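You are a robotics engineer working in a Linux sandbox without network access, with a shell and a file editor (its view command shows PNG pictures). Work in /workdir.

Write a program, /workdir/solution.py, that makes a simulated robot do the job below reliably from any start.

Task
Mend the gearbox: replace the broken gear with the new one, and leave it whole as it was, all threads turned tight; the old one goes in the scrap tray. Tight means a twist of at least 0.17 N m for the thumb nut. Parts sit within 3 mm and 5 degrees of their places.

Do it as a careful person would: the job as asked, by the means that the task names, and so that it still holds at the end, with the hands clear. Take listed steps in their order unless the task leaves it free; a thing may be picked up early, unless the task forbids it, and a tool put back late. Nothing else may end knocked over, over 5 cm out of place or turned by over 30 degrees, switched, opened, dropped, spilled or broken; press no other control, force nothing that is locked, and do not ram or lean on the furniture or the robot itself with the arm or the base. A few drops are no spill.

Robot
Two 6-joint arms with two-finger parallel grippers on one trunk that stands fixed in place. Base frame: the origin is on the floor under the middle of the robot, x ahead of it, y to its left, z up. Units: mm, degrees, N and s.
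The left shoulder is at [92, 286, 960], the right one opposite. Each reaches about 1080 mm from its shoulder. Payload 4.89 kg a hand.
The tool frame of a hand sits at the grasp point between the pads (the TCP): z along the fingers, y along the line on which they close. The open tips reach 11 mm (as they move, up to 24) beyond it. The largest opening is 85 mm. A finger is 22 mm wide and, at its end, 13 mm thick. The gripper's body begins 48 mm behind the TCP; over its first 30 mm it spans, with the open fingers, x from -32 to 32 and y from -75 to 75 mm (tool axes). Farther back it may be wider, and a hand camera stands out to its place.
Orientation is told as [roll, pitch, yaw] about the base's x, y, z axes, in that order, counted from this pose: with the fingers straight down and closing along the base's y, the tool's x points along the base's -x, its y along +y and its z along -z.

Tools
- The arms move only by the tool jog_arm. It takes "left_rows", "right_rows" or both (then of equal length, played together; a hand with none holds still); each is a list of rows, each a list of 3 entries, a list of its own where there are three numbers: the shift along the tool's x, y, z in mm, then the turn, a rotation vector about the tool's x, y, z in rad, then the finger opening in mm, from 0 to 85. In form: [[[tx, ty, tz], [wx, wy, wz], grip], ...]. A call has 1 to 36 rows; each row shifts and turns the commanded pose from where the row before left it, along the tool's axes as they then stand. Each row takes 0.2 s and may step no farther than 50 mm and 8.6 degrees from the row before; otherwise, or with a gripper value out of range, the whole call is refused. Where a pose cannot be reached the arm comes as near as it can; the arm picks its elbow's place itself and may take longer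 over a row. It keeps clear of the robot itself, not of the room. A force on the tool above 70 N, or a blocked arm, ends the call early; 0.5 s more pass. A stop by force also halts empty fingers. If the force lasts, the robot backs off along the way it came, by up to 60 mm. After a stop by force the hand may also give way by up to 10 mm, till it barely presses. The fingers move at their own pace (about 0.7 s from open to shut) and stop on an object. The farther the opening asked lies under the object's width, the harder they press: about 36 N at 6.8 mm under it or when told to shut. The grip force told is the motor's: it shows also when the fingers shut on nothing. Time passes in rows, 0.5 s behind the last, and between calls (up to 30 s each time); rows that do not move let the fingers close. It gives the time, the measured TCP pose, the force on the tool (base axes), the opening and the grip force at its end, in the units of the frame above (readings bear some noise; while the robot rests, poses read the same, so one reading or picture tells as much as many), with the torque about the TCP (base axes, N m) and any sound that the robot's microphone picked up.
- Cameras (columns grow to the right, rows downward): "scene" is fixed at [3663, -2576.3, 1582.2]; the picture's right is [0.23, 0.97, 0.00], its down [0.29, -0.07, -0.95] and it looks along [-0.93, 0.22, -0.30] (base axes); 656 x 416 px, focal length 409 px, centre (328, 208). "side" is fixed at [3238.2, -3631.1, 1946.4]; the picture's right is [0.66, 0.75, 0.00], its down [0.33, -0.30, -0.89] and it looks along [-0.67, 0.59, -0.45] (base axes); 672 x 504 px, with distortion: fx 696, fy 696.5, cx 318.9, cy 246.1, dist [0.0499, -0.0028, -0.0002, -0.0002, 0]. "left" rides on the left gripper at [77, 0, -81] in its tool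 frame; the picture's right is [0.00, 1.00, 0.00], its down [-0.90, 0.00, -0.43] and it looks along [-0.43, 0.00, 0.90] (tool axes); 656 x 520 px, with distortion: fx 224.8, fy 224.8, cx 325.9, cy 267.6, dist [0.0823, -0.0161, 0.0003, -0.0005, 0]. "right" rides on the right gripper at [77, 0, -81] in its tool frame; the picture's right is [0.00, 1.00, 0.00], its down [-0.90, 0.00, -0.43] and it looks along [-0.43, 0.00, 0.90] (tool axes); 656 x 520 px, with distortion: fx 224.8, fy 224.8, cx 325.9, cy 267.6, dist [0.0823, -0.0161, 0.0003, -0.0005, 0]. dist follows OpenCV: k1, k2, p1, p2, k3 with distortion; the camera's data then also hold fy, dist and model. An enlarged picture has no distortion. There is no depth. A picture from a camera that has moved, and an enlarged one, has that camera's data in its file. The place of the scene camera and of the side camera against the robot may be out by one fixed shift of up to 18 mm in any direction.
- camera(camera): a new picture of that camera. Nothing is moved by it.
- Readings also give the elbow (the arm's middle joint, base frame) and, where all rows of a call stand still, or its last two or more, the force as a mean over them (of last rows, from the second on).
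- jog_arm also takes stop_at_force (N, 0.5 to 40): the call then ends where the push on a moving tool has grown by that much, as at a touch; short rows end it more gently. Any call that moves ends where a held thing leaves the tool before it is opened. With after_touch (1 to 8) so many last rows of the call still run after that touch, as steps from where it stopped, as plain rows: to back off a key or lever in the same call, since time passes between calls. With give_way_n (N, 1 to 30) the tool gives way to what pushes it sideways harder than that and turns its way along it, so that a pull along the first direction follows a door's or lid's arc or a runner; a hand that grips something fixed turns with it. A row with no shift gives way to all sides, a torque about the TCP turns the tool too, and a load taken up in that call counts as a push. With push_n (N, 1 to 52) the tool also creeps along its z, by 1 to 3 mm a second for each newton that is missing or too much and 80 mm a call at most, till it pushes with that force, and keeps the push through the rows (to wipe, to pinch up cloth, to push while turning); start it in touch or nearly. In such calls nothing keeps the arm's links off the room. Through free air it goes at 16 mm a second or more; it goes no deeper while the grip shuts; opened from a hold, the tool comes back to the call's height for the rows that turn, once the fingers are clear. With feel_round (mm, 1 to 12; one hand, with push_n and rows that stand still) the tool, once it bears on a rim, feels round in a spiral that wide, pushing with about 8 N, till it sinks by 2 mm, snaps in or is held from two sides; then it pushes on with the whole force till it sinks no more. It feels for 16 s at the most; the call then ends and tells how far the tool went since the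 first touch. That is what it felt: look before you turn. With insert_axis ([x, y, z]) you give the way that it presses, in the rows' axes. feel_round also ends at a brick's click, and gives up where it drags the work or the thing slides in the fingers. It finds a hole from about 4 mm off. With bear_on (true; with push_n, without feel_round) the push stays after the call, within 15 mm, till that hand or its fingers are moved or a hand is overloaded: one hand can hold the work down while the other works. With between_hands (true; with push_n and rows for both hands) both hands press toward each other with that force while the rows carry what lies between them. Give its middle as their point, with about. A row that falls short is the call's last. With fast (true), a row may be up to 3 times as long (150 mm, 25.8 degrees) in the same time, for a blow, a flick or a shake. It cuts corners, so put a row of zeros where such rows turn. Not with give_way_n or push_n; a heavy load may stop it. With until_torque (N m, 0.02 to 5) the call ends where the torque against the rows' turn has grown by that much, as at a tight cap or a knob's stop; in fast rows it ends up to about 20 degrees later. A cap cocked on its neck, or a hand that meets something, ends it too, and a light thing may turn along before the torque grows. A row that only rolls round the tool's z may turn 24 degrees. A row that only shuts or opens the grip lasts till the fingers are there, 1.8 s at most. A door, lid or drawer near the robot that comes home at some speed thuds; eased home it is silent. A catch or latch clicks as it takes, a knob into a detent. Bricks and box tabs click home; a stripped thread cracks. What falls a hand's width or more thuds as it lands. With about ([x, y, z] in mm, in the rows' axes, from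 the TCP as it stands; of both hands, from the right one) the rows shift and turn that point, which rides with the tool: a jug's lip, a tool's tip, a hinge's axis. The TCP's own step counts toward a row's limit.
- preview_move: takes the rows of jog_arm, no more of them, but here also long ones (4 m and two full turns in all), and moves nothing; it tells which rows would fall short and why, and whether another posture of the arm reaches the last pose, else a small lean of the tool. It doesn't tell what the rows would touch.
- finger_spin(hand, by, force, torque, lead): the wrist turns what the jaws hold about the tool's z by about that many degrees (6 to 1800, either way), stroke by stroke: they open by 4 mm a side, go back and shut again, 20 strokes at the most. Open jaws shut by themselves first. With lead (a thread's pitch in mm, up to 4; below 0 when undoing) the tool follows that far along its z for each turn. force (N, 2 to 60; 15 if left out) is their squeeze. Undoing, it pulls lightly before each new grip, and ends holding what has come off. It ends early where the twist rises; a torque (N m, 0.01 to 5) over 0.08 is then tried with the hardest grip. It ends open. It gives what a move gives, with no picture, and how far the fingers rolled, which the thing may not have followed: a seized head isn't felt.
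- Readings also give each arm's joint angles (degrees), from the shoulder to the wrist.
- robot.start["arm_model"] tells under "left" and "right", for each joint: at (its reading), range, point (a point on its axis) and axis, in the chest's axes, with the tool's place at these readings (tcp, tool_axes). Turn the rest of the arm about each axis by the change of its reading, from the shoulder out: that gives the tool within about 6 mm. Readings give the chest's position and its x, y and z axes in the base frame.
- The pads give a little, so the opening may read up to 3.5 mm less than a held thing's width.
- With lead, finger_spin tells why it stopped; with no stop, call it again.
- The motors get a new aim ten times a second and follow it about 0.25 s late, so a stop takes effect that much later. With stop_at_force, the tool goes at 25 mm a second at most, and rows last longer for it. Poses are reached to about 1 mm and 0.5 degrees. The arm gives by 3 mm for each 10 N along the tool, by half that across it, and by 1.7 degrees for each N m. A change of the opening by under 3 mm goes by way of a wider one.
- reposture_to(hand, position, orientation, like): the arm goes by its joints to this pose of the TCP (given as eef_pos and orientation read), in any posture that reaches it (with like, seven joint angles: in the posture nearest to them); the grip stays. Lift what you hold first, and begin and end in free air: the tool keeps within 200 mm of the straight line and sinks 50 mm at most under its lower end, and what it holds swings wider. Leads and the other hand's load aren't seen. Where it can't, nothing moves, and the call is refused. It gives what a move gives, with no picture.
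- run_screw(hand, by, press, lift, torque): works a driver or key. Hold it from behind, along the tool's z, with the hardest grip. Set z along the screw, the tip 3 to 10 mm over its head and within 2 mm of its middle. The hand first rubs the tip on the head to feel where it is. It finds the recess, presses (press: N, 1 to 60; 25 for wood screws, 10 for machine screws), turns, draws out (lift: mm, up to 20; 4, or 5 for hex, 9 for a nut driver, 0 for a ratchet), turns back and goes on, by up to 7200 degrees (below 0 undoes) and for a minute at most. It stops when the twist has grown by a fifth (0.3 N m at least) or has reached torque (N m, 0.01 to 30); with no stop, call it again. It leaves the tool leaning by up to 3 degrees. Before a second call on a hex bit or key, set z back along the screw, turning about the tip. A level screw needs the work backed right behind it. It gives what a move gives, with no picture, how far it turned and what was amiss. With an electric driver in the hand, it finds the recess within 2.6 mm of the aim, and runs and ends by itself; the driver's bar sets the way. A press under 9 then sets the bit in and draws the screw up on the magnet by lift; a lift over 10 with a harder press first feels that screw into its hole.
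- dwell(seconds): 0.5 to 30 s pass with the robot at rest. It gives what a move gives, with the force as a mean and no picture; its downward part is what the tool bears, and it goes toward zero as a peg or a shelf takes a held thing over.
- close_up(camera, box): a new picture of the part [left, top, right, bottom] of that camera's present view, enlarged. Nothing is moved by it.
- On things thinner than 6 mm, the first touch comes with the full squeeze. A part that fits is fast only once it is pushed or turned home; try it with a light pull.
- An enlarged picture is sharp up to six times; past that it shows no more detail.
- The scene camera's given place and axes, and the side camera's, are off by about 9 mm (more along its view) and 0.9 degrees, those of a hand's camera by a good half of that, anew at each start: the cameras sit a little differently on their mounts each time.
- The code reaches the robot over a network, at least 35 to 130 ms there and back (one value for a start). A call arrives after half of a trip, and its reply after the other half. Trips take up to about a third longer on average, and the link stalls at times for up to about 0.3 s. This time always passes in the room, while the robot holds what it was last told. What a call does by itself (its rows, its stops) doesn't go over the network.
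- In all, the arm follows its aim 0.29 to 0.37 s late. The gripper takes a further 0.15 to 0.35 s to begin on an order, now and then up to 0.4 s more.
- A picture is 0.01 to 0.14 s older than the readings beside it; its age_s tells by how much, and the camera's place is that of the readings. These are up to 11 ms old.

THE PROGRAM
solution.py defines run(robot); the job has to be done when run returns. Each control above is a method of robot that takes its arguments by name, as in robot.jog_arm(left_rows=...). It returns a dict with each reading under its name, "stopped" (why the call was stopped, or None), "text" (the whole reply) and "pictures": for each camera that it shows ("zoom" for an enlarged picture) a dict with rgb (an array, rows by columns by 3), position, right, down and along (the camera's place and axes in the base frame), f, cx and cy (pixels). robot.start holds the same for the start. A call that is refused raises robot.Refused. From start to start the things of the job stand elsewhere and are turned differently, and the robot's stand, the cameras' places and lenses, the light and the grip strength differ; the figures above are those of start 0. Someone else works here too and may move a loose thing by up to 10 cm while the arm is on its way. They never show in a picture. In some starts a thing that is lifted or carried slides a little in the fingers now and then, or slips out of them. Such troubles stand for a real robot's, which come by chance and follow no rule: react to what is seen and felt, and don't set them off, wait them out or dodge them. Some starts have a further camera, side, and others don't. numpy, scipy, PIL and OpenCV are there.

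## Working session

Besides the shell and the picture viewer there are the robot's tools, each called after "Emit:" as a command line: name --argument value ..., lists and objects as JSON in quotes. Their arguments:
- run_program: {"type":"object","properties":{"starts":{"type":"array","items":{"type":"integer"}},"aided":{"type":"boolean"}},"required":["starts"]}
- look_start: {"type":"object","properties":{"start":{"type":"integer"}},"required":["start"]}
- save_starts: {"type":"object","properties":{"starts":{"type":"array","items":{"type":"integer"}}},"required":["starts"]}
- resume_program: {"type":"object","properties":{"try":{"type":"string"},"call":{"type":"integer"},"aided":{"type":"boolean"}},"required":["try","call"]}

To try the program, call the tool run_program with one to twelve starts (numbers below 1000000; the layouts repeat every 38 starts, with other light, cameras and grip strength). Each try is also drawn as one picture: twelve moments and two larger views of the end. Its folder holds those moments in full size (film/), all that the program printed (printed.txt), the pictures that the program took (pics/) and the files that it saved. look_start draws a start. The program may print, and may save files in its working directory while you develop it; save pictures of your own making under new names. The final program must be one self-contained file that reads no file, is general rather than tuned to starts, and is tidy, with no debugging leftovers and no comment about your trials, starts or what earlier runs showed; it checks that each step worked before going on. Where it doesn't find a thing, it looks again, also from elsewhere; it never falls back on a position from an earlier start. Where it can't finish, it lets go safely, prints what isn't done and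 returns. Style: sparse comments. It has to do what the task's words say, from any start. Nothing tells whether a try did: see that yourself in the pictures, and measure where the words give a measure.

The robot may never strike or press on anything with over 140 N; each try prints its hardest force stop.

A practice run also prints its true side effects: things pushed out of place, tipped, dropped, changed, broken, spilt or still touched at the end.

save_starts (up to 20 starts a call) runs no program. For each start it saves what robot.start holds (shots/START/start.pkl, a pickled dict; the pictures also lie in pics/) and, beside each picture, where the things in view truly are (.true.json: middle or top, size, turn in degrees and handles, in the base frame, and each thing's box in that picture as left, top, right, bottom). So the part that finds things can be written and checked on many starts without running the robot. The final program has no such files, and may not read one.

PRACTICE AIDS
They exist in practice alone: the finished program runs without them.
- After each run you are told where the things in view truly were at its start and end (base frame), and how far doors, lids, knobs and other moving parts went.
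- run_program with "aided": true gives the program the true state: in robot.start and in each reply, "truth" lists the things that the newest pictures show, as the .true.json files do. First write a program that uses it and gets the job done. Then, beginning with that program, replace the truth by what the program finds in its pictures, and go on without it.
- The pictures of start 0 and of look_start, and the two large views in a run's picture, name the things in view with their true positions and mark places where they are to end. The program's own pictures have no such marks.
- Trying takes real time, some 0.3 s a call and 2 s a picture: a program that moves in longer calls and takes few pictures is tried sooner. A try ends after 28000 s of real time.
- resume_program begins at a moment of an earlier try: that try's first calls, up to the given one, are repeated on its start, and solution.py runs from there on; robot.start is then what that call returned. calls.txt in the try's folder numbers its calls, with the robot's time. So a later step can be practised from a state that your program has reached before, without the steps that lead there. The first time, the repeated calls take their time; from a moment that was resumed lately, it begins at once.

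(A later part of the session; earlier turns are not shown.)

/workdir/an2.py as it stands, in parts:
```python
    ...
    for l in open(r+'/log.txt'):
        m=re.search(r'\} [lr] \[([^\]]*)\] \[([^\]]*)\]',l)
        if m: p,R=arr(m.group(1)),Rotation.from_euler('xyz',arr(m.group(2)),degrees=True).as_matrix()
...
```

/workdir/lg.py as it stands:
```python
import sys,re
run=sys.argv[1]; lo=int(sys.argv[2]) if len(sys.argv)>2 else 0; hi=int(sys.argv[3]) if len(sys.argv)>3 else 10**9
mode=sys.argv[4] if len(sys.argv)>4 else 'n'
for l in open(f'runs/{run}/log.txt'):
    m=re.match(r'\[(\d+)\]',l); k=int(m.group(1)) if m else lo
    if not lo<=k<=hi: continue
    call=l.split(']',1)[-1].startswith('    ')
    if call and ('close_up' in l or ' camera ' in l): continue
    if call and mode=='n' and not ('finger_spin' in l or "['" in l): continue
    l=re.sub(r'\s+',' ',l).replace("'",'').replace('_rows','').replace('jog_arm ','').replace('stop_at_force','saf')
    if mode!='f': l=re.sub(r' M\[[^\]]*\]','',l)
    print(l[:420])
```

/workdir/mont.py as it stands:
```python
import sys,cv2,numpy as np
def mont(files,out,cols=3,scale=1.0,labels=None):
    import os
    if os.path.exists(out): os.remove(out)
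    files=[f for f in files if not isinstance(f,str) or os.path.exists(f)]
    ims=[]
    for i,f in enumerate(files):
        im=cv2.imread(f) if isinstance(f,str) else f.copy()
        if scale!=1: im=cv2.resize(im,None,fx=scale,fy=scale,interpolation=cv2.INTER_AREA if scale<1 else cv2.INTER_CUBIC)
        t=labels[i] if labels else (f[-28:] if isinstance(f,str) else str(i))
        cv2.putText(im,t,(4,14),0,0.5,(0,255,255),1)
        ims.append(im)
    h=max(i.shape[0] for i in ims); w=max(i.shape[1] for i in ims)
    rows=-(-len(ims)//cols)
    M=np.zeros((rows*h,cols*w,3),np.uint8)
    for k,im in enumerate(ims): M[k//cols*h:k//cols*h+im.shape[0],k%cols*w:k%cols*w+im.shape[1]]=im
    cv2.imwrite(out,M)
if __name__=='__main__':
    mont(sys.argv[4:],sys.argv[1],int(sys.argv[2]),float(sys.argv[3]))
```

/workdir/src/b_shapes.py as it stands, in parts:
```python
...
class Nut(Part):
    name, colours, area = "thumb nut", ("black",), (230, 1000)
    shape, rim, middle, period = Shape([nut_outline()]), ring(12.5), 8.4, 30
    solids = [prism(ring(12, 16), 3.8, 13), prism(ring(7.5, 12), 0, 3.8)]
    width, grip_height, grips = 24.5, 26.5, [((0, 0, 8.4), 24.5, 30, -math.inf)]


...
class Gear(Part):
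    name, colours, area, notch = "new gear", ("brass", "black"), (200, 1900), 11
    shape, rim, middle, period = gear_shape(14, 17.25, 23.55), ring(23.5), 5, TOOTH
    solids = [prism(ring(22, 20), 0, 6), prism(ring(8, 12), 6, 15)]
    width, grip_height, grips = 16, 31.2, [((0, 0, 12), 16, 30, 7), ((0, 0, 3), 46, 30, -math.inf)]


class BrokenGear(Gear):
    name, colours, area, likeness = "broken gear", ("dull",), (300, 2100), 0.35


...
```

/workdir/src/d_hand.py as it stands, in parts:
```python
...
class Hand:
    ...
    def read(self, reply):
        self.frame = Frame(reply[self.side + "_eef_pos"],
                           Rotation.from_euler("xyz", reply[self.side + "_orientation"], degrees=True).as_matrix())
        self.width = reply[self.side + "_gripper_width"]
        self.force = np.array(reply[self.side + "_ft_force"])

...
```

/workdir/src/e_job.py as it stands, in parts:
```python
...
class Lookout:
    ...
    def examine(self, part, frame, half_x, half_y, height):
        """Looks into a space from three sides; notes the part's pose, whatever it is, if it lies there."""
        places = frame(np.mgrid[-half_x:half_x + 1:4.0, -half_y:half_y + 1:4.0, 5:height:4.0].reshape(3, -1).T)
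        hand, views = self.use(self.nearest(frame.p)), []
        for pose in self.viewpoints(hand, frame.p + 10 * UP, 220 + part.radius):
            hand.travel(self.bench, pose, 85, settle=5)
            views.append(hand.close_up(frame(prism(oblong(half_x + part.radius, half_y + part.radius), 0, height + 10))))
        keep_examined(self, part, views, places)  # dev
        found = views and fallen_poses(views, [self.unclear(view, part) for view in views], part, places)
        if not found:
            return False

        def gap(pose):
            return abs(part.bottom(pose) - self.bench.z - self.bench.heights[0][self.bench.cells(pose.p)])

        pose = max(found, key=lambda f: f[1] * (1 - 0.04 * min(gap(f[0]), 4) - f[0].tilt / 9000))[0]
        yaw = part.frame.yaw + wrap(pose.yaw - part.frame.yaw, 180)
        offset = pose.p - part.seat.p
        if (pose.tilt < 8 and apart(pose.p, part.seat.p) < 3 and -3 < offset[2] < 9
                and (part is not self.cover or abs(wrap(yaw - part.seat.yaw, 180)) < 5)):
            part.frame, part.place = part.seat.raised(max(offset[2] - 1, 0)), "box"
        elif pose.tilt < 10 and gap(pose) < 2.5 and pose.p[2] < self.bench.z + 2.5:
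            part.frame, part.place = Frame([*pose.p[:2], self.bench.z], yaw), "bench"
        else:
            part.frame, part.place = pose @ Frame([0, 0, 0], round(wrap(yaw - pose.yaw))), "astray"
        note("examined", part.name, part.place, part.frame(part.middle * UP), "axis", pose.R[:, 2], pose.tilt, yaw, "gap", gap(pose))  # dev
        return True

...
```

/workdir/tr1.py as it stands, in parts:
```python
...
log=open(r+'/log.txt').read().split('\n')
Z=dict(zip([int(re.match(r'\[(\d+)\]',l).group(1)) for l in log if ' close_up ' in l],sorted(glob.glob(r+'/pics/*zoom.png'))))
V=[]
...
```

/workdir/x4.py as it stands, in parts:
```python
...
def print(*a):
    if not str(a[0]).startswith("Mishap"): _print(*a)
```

```bash
cd /workdir && cat > lr.py <<'E'
import sys,re
# recovery digest: lr.py RUN [lo hi]
run=sys.argv[1]; lo=int(sys.argv[2]) if len(sys.argv)>2 else 0; hi=int(sys.argv[3]) if len(sys.argv)>3 else 10**9
keys=sys.argv[4].split(',') if len(sys.argv)>4 else ['MISHAP','STEP','examined','grasp','parking','Traceback','Error']
import os
truth={int(re.match(r'\[(\d+)\]',l).group(1)):l for l in open(f'runs/{run}/truth.txt')} if os.path.exists(f'runs/{run}/truth.txt') else {}
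for l in open(f'runs/{run}/log.txt'):
    m=re.match(r'\[(\d+)\] (\S.*)',l)
    if not m:
        if not l.startswith('['): print(l.rstrip()[:200])
        continue
    k=int(m.group(1))
    if lo<=k<=hi and any(x in m.group(2)[:12] for x in keys):
        s=re.sub(r'(\d+\.\d)\d',r'\1',re.sub(r'\s+',' ',l)) if 'axis' not in l and 'silh' not in l and 'anchor' not in l else re.sub(r'\s+',' ',l)
        if 'examined' in l or 'anchor' in l:
            n=[n for n in ('thumb nut','cover','new gear','broken gear') if n in l][0]
            p=[float(x) for x in re.search(r'\[([^\]]*)\]',m.group(2)).group(1).split()]
            c=re.findall(n+r' \[([^\]]*)\] (\S+) (\d+)',truth.get(k,''))
            if c:
                c=min(c,key=lambda c:sum((a-b)**2 for a,b in zip(eval(c[0]),p))); s+=f" TRUE {c[0].replace('.0','')} t{c[2]}"
        print(s[:230])
E
for r in 4 8 9; do echo == $r; python lr.py 020_start$r 30 330 MISHAP,STEP,examined,grasp,parking,anchor,silh| head -42; done
```

```text
== 4
[37] === STEP 0 
[37] grasp thumb nut left [839.8 17.2 881.0 -15.1 0. 0. ] cost -29.7 spare 32.4 24.5 True 
[46] parking thumb nut [744.9 75. 765.9 -0.1 0. 0. ] 344.8 tilt 0.3 fall 0.0 
[50] MISHAP DROP thumb nut at [745.1 75.1 773.4] 
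[60] anchor thumb nut [739.33 24.2 744.52] [0.87 0.89 0.87]  TRUE 741, 26, 746 t180
[60] silhouette [740.74 25.91 735.86] 0.60 7041.83 0.97 
[60] silhouette [740.59 25.68 752.78] 179.60 7034.83 0.97 
[60] examined thumb nut astray [740.64 25.71 744.38] axis [ 0.01 0. -1. ] 179.60 -80.81 gap 0.18  TRUE 741, 26, 746 t180
[60] grasp thumb nut left [ 733.8 14.1 762.9 -119.9 -28.6 -49.2] cost 943.8 spare 109.8 24.5 False 
[66] parking thumb nut [741.0 95.8 763.6 -79.2 -9.3 49.1] 361.0 tilt 73.2 fall 3.4 
[80] anchor thumb nut [746.67 73.01 752.52] [0.88 0.91 0.84]  TRUE 746, 74, 752 t90
[80] silhouette [744.06 80.31 750.85] 91.37 6009.40 0.92 
[80] silhouette [744. 80.19 750.87] 90.96 6002.57 0.92 
[80] examined thumb nut astray [746.17 72.18 750.65] axis [ 0.25 -0.97 -0.02] 91.37 14.85 gap 1.21  TRUE 746, 74, 752 t90
[80] grasp thumb nut left [745.9 68.5 766.9 -75.1 -0.7 -12.6 ] cost 602.7 spare 132.9 24.5 False 
[86] parking thumb nut [741.3 87.8 763.6 -74.2 -13.5 48.1] 365.4 tilt 29.4 fall 3.7 
[101] anchor thumb nut [835.68 -70.7 850.52] [0.72 0.55 0.86]  TRUE 840, -118, 862 t0
[101] silhouette [836.52 -75.09 834.53] 27.92 3691.28 0.39 
[101] silhouette [833.15 -74.71 852.18] 121.74 3599.38 0.49 
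[110] anchor thumb nut [739.87 85.65 748.52] [0.9 0.91 0.94]  TRUE 740, 86, 746 t0
[110] silhouette [740.48 85.22 738.24] 4.42 7234.33 0.97 
[110] silhouette [739.3 85.6 754.93] 175.57 7221.59 0.96 
[110] examined thumb nut bench [740.48 85.22 747.92] axis [-0.07 0.03 1. ] 4.42 -64.49 gap 1.85  TRUE 740, 86, 746 t0
[110] === STEP 1 
[110] grasp thumb nut right [ 839.5 -118.7 881.0 14.8 0. 0. ] cost -29.8 spare 73.9 24.5 True 
[120] parking thumb nut [ 760.1 -194.9 766.0 29.8 0. 0. ] 336.2 tilt 0.5 fall 0.0 
[121] MISHAP DROP thumb nut at [ 807.5 -150.3 881.1 ] 
[131] anchor thumb nut [ 809.34 -157.31 748.52] [0.05 0.74 0.21]  TRUE 804, -146, 755 t0
[131] silhouette [ 800.77 -142.29 753.92] 101.35 1541.68 0.46 
[131] silhouette [ 805.62 -141.72 754.55] 109.48 1591.68 0.48 
[137] anchor thumb nut [835.68 -70.7 850.52] [0.71 0.52 0.84]  TRUE 804, -146, 755 t0
[137] silhouette [835.59 -64.46 844.48] 43.51 3384.49 0.45 
[137] silhouette [832.59 -74.45 852.4 ] 122.19 3422.63 0.50 
[166] anchor thumb nut [1237.45 44.73 820.52] [0.97 0.97 0.97]  TRUE 804, -146, 755 t0
[166] silhouette [1221.81 55.08 823.48] 78.34 8715.00 0.01 
[166] silhouette [1220.4 51.57 826.21] 100.04 8748.00 0.00 
[166] MISHAP the thumb nut is not in sight 
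[177] anchor thumb nut [ 806.33 -157.45 748.52] [0.03 0.73 0.21]  TRUE 804, -146, 755 t0
[177] silhouette [ 799.12 -142.42 753.83] 97.04 1496.02 0.42 
[177] silhouette [ 806.78 -140.93 758.28] 121.42 1486.81 0.37 
[183] anchor thumb nut [843.65 -86.71 838.52] [0.66 0.54 0.85]  TRUE 804, -146, 755 t0
[183] silhouette [841.5 -91.96 827.87] 37.76 5115.50 0.46 
== 8
[37] === STEP 0 
[37] grasp thumb nut right [789.4 -31.7 880.6 14.8 0. 0. ] cost -29.8 spare 83.3 24.5 True 
[47] parking thumb nut [684.8 -0.0 765.6 -30.1 -0.8 0.5 ] 347.5 tilt 1.0 fall 0.0 
[48] MISHAP DROP thumb nut at [760.9 -23.4 911.0] 
[59] anchor thumb nut [700.59 27.15 744.13] [0.88 0.91 0.94]  TRUE 701, 27, 746 t0
[59] silhouette [701.42 27.62 737.48] 7.72 7251.86 0.97 
[59] silhouette [699.88 28.53 754.42] 175.07 7248.67 0.96 
[59] examined thumb nut astray [700.5 28.15 746.05] axis [ 0.07 -0.04 -1. ] 175.07 109.84 gap 1.31  TRUE 701, 27, 746 t0
[59] grasp thumb nut left [ 692.1 17.5 764.5 -118.7 -32.4 -47. ] cost 955.7 spare 157.0 24.5 False 
[65] parking thumb nut [670.1 -15.7 763.2 46.6 -34.3 -36.3] 357.7 tilt 72.6 fall 3.5 
[81] anchor thumb nut [703.74 18.01 744.13] [0.88 0.91 0.94]  TRUE 705, 18, 746 t0
[81] silhouette [704.57 18.1 737.64] 8.15 7232.28 0.97 
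[81] silhouette [703.08 19.36 754.03] 173.97 7226.90 0.97 
[81] examined thumb nut astray [703.63 18.68 745.67] axis [ 0.07 -0.08 -0.99] 173.97 -86.52 gap 0.73  TRUE 705, 18, 746 t0
[81] grasp thumb nut left [ 695. 8.2 764.1 -118.6 -33.1 -46.6] cost 955.8 spare 150.6 24.5 False 
[87] parking thumb nut [697.9 67.4 763.2 -84.7 -4.6 49.7] 360.4 tilt 70.8 fall 3.7 
[102] anchor thumb nut [793.32 -99.72 838.13] [0.9 0.67 0.86]  TRUE 790, -168, 862 t0
[102] silhouette [793.33 -97.54 830.9 ] 40.21 6235.37 0.47 
[102] silhouette [ 801.63 -102.23 841.37] 137.37 6380.75 0.51 
[115] anchor thumb nut [697.18 45.51 752.13] [0.89 0.9 0.82]  TRUE 701, 44, 752 t90
[115] silhouette [700.33 37.97 750.89] 90.47 6030.14 0.94 
[115] silhouette [700.21 38.03 750.98] 90.80 6025.90 0.94 
[115] examined thumb nut astray [699.8 46.35 750.83] axis [-0.06 1. -0.01] 90.47 3.63 gap 0.62  TRUE 701, 44, 752 t90
[115] grasp thumb nut left [698.9 56.8 767.0 -86.6 -3.5 47.8] cost 495.6 spare 275.4 24.5 False 
[121] parking thumb nut [ 675.9 -13.7 764.6 -123.4 -23.1 -35.0] 360.3 tilt 0.4 fall 6.2 
[136] anchor thumb nut [682.86 -3.49 748.13] [0.89 0.89 0.91]  TRUE 684, -4, 746 t0
[136] silhouette [684. -3.68 737.54] 5.18 7121.98 0.97 
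[136] silhouette [682.65 -3.44 754.35] 175.95 7123.17 0.97 
[136] examined thumb nut astray [683.19 -3.69 745.97] axis [ 0.06 -0.03 -1. ] 175.95 1.19 gap 1.40  TRUE 684, -4, 746 t0
[136] grasp thumb nut left [ 674.5 -14.0 764.5 -122.0 -34.2 -45.6] cost 946.3 spare 152.2 24.5 False 
[143] parking thumb nut [683.5 30.5 763.2 41.2 -37.5 -32.9] 361.8 tilt 73.6 fall 4.1 
[158] anchor thumb nut [793.32 -99.72 838.13] [0.9 0.67 0.86]  TRUE 790, -168, 862 t0
[158] silhouette [793.07 -93.71 829.99] 50.19 6362.79 0.42 
[158] silhouette [ 801.25 -102.53 841. ] 136.38 6438.34 0.45 
[167] anchor thumb nut [701.69 49.19 752.13] [0.9 0.89 0.74]  TRUE 701, 47, 752 t90
[167] silhouette [693.24 42.55 750.16] 88.40 5570.17 0.87 
[167] silhouette [705.85 53.34 751.12] 94.33 5941.81 0.94 
[167] examined thumb nut astray [699.51 47.87 750.49] axis [-0.75 -0.65 -0.08] 94.33 170.83 gap 0.91  TRUE 701, 47, 752 t90
[167] grasp thumb nut left [ 689.5 39.5 764.8 -138.8 -43.5 -36.8] cost 502.4 spare 218.1 24.5 False 
[173] parking thumb nut [676.3 -12.6 765.1 55.6 -20.9 -30.5] 358.9 tilt 0.0 fall 5.7 
[188] anchor thumb nut [682.03 -1.02 748.13] [0.89 0.89 0.91]  TRUE 684, -2, 746 t0
[188] silhouette [683.52 -1.01 737.56] 4.60 7200.87 0.98 
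== 9
[36] === STEP 0 
[36] grasp thumb nut left [840.5 168.5 881.0 -15.1 0. 0. ] cost -29.6 spare 89.5 24.5 True 
[45] parking thumb nut [790.1 255.0 766.0 -90.1 0. 0. ] 332.9 tilt 0.8 fall 0.0 
[46] MISHAP DROP thumb nut at [827.9 188.2 884.6] 
[56] anchor thumb nut [827.27 204.5 744.51] [0. 0.06 0.09]  TRUE 835, 191, 757 t10
[62] anchor thumb nut [836.42 116.59 854.51] [0.73 0.42 0.92]  TRUE 840, 32, 862 t0
[62] silhouette [835.97 123.38 847.92] 40.16 2489.75 0.36 
[62] silhouette [830.84 114.19 857.82] 133.57 2535.16 0.37 
[79] anchor thumb nut [ 905.28 -139.89 744.51] [0. 0. 0.]  TRUE 840, 32, 862 t0
[89] anchor thumb nut [ 823.04 -136.86 744.51] [0. 0. 0.]  TRUE 840, 32, 862 t0
[103] anchor thumb nut [1116.84 3.44 772.51] [0.72 0.72 0.72]  TRUE 840, 32, 862 t0
[103] silhouette [1115.72 8.65 766.67] 66.14 2554.58 0.73 
[103] silhouette [1124.9 1.05 774.18] 137.12 2592.76 0.74 
[103] examined thumb nut astray [1120.79 5.02 768.02] axis [-0.49 0.47 -0.73] 137.12 62.95 gap 181.03  TRUE 840, 32, 862 t0
[103] MISHAP the thumb nut is out of reach 
[105] MISHAP the thumb nut is out of reach 
```

```bash
cd /workdir && python - <<'E'
import cv2,numpy as np
fs=['020_start4/sil_060','020_start4/sil_110','020_start8/sil_059','020_start4/sil_080','020_start4/sil_131','020_start4/sil_137']
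ims=[cv2.imread(f'runs/{f}.jpg')[:140] for f in fs]
cv2.imwrite('v/m1.png',cv2.resize(np.vstack(ims),None,fx=1.4,fy=1.4,interpolation=cv2.INTER_CUBIC))
E
cat > pk.py <<'E'
import re,glob,json,numpy as np
from PIL import Image
def pics(r):
    log=open(r+'/log.txt').read().split('\n')
    ks=[int(re.match(r'\[(\d+)\]',l).group(1)) for l in log if re.match(r'\[\d+\]     \S+ (close_up|camera) ',l)]
    fs=[f for f in sorted(glob.glob(r+'/pics/*.png')) if '/000_' not in f]
    return dict(zip(ks,fs))
def pic(path):
    d=json.load(open(path[:-4]+'.json')); d['rgb']=np.array(Image.open(path).convert('RGB')); return d
if __name__=='__main__':
    import sys
    P=pics('runs/'+sys.argv[1])
    print(' '.join(P[int(k)] for k in sys.argv[2:]) if sys.argv[2:] else list(P))
E
python pk.py 020_start4; python pk.py 020_start9; python lr.py 020_start8 188 330 MISHAP,STEP,examined,grasp,parking | head -30
```

```text
[]
[]
[188] examined thumb nut astray [682.75 -1.43 745.84] axis [ 0.03 -0.03 -1. ] 177.52 -66.19 gap 1.59  TRUE 684, -2, 746 t0
[188] grasp thumb nut left [ 674.5 -12.1 764.4 -122.7 -33.2 -46.3] cost 936.9 spare 149.3 24.5 False 
[195] parking thumb nut [670.6 -16.4 763.2 49.0 -32.7 -37.7] 355.4 tilt 72.1 fall 2.9 
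[210] examined thumb nut astray [691.18 -2.17 750.08] axis [ 0.69 0.72 -0.01] 90.40 137.49 gap 1.24  TRUE 692, -2, 752 t90
[210] grasp thumb nut left [688.7 -4.6 766.4 46.1 -8.5 -8.4] cost 734.5 spare 177.4 24.5 False 
[217] parking thumb nut [699.3 57.6 763.3 -87.0 -2.5 49.9] 364.1 tilt 52.7 fall 0.9 
[231] examined thumb nut astray [698.57 53.52 743.79] axis [-0.03 -0. -1. ] 178.25 -39.79 gap 0.30  TRUE 699, 52, 746 t180
[231] grasp thumb nut right [690.9 64.5 762.4 127.3 -33.2 46.3] cost 934.7 spare 97.2 24.5 False 
[238] parking thumb nut [671.1 17.1 763.2 -51.2 -31.3 38.9] 354.5 tilt 72.2 fall 2.6 
[244] MISHAP the thumb nut does not come to stand on the bench 
[270] examined thumb nut astray [680.27 -5.65 750.01] axis [ 0.59 -0.8 -0.08] 94.66 -163.40 gap 1.29  TRUE 680, -5, 752 t90
[270] grasp thumb nut right [682.2 -8.4 766.3 -53.7 6.9 -9.7] cost 612.8 spare 177.4 24.5 False 
[276] parking thumb nut [675.9 9.0 763.3 -44.8 -35.4 35.2] 358.7 tilt 32.7 fall 2.2 
[279] MISHAP the thumb nut slipped out of the fingers 
[300] examined thumb nut astray [614.45 69.18 743.71] axis [-0.01 -0.01 -1. ] 179.16 -6.72 gap 0.20  TRUE 615, 68, 746 t180
[300] grasp thumb nut right [617.2 56.0 762.3 -78.8 11.5 -55.8] cost 928.8 spare 266.6 24.5 False 
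[307] parking thumb nut [667.0 12.8 763.2 -35.4 -40.7 29.0] 365.5 tilt 72.1 fall 4.3 
```

View /workdir/v/m1.png

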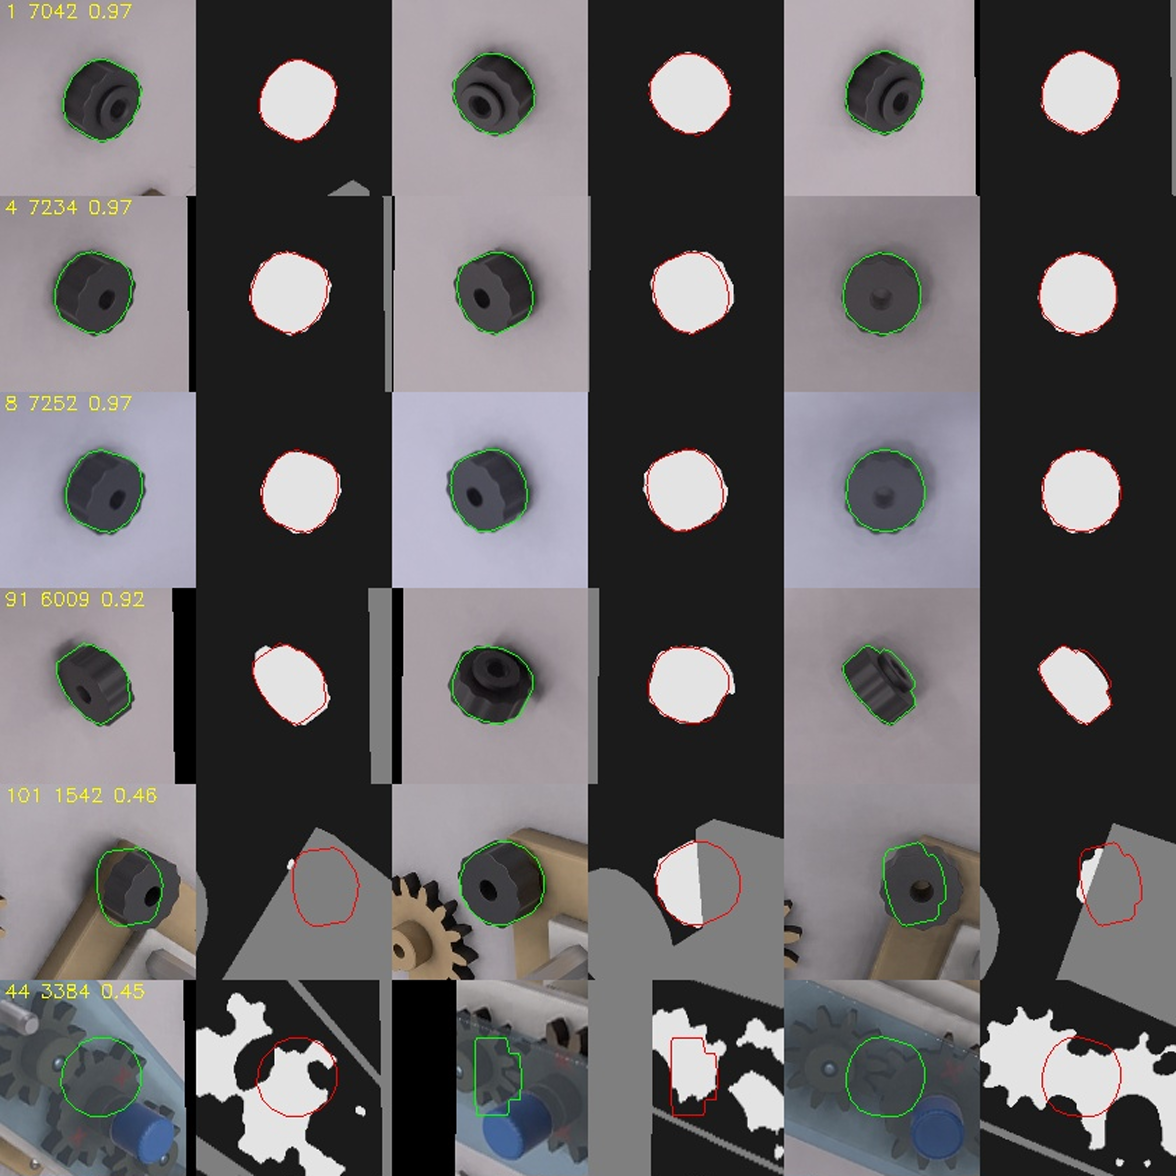

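```bash
cd /workdir && sed -i 's/r.\\\[\\d+\\\]     \\S+ (close_up|camera) ./r"\\[\\d+\\] +\\S* (close_up|camera) "/' pk.py && grep -n "ks=" pk.py && python pk.py 020_start4 && python pk.py 020_start9 && python lg.py 020_start4 86 102 a | cut -c1-200; python lg.py 020_start8 276 281 a | cut -c1-300;  python lr.py 020_start8 308 600 MISHAP,STEP,examined,grasp,parking | head -20
```

```text
5:    ks=[int(re.match(r'\[(\d+)\]',l).group(1)) for l in log if re.match(r"\[\d+\] +\S* (close_up|camera) ",l)]
[2, 3, 6, 8, 9, 11, 12, 14, 16, 17, 21, 23, 24, 26, 27, 29, 31, 32, 36, 37, 48, 49, 54, 56, 58, 60, 68, 74, 76, 78, 80, 88, 94, 97, 99, 101, 104, 106, 108, 110, 125, 127, 129, 131, 133, 135, 137, 139, 141, 144, 146, 148, 150, 153, 155, 157, 159, 162, 164, 166, 171, 173, 175, 177, 179, 181, 183, 185, 187, 190, 192, 194, 196, 199, 201, 203, 205, 208, 210, 212]
[2, 3, 6, 8, 9, 11, 12, 14, 16, 17, 21, 23, 24, 26, 27, 29, 31, 32, 35, 36, 50, 52, 54, 56, 58, 60, 62, 64, 66, 68, 70, 72, 75, 77, 79, 82, 85, 87, 89, 91, 93, 95, 97, 99, 101, 103]
[86] 346.30 {left: 2} l [746.0, 69.4, 788.6] [4.3, 11.9, -74.9] F[-0.5, -0.2, 0.6] w24.4 g38.3 
[86] parking thumb nut [741.36 87.83 763.68 -74.27 -13.56 48.13] 365.43 tilt 29.45 fall 3.76 
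[87] 350.50 {left: 14} l [741.3, 87.9, 838.4] [0.1, -49.8, -74.5] F[-0.2, -0.3, 0.1] w24.4 g38.0 
[89] 352.20 {left: 4} l [741.9, 87.8, 776.2] [0.0, -50.1, -74.5] F[0.8, 0.3, -0.3] w24.4 g38.1 
[90] 354.90 {left: 10, saf: 3} l [740.8, 87.9, 763.7] [0.0, -50.2, -74.5] F[0.8, -0.2, 1.8] w24.4 g37.9 
[91] 356.40 {left: 2} l [740.6, 88.0, 762.8] [0.0, -50.2, -74.5] F[0.3, 0.0, 0.0] w38.8 g0.0 
[92] 358.00 {left: 4} l [740.7, 88.1, 798.5] [0.0, -50.2, -74.5] F[0.3, -0.8, 0.5] w38.8 g0.0 
[93] 361.90 {left: 16} l [688.9, 106.3, 1066.0] [0.3, -0.2, -26.8] F[0.4, -0.3, 0.4] w85.0 g0.1 
[95] 364.60 {left: 8} l [449.2, 330.5, 1099.2] [0.1, -0.1, -0.1] F[-1.3, 0.3, 0.4] w85.0 g0.0 
[96] 369.60 {right: 17} r [933.2, -194.4, 914.1] [-0.2, -1.9, 25.3] F[-0.8, 0.4, 0.1] w85.4 g0.1 
[98] 373.10 {right: 13} r [787.6, 115.1, 912.9] [-0.2, -1.9, 25.3] F[0.2, -0.5, -0.6] w85.4 g0.1 
[100] 375.90 {right: 10} r [839.5, -51.3, 983.6] [-0.1, 0.0, 25.5] F[-0.6, -0.2, -0.9] w85.4 g0.0 
[101] anchor thumb nut [835.68 -70.7 850.52] [0.72 0.55 0.86] 
[101] silhouette [836.52 -75.09 834.53] 27.92 3691.28 0.39 
[101] silhouette [833.15 -74.71 852.18] 121.74 3599.38 0.49 
[102] 381.70 {right: 12} r [451.6, -329.4, 1100.9] [0.0, 0.1, 0.1] F[1.1, -0.2, 0.4] w85.4 g0.0 
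[276] 819.90 {right: 2} r [682.1, -8.1, 788.7] [0.1, 11.8, -53.6] F[-0.5, 0.8, 0.3] w24.0 g36.1 
[276] parking thumb nut [675.91 9.08 763.3 -44.86 -35.44 35.27] 358.78 tilt 32.76 fall 2.20 
[277] 824.70 {right: 15} r [675.0, 9.4, 838.7] [-0.3, -50.1, -44.4] F[-0.8, 0.1, 0.8] w24.0 g35.9 
[279] 826.50 {right: 4} r [675.4, 9.3, 777.3] [-0.3, -50.1, -44.4] F[-0.2, 0.4, 0.4] w0.1 g22.2 
[279] MISHAP the thumb nut slipped out of the fingers 
[280] 828.20 {right: 2} r [675.5, 9.3, 777.3] [-0.3, -50.1, -44.4] F[0.3, 0.0, 0.0] w30.2 g0.2 
[281] 830.00 {right: 4} r [675.2, 9.3, 812.2] [-0.2, -50.1, -44.4] F[0.0, -0.1, 0.7] w30.2 g0.1 
[337] examined thumb nut astray [686.48 -1.15 750.21] axis [ 0.84 -0.53 -0.05] 92.97 56.92 gap 1.05  TRUE 686, -1, 752 t90
[337] grasp thumb nut left [686.4 -1.1 766.8 -32.3 -0.0 -0.0] cost 619.3 spare 172.2 24.5 False 
[344] parking thumb nut [677.7 -8.7 763.2 50.3 -31.9 -38.4] 355.7 tilt 43.0 fall 1.3 
[359] examined thumb nut bench [676.13 -9.12 747.53] axis [-0.05 -0.03 1. ] 3.18 106.37 gap 1.82  TRUE 677, -10, 746 t0
[359] === STEP 1 
[359] grasp thumb nut right [ 789.1 -167.7 880.6 14.8 0. 0. ] cost -29.7 spare 137.4 24.5 True 
[368] parking thumb nut [ 684.9 -194.9 765.5 -0.1 0. 0. ] 310.8 tilt 0.4 fall 0.0 
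[369] MISHAP DROP thumb nut at [ 735.2 -182.2 873.3 ] 
[447] MISHAP the thumb nut is not in sight 
[512] examined thumb nut astray [1131.14 -17.85 758.1 ] axis [ 0.96 -0.11 0.24] 76.01 75.63 gap 284.06  TRUE 677, -10, 746 t0
[512] MISHAP the thumb nut is out of reach 
```

```bash
cd /workdir && python mont.py v/m1.png 3 0.7 $(python pk.py 020_start4 94 97 125) $(python pk.py 020_start9 52 54 56)
```

```text
(no output)
```

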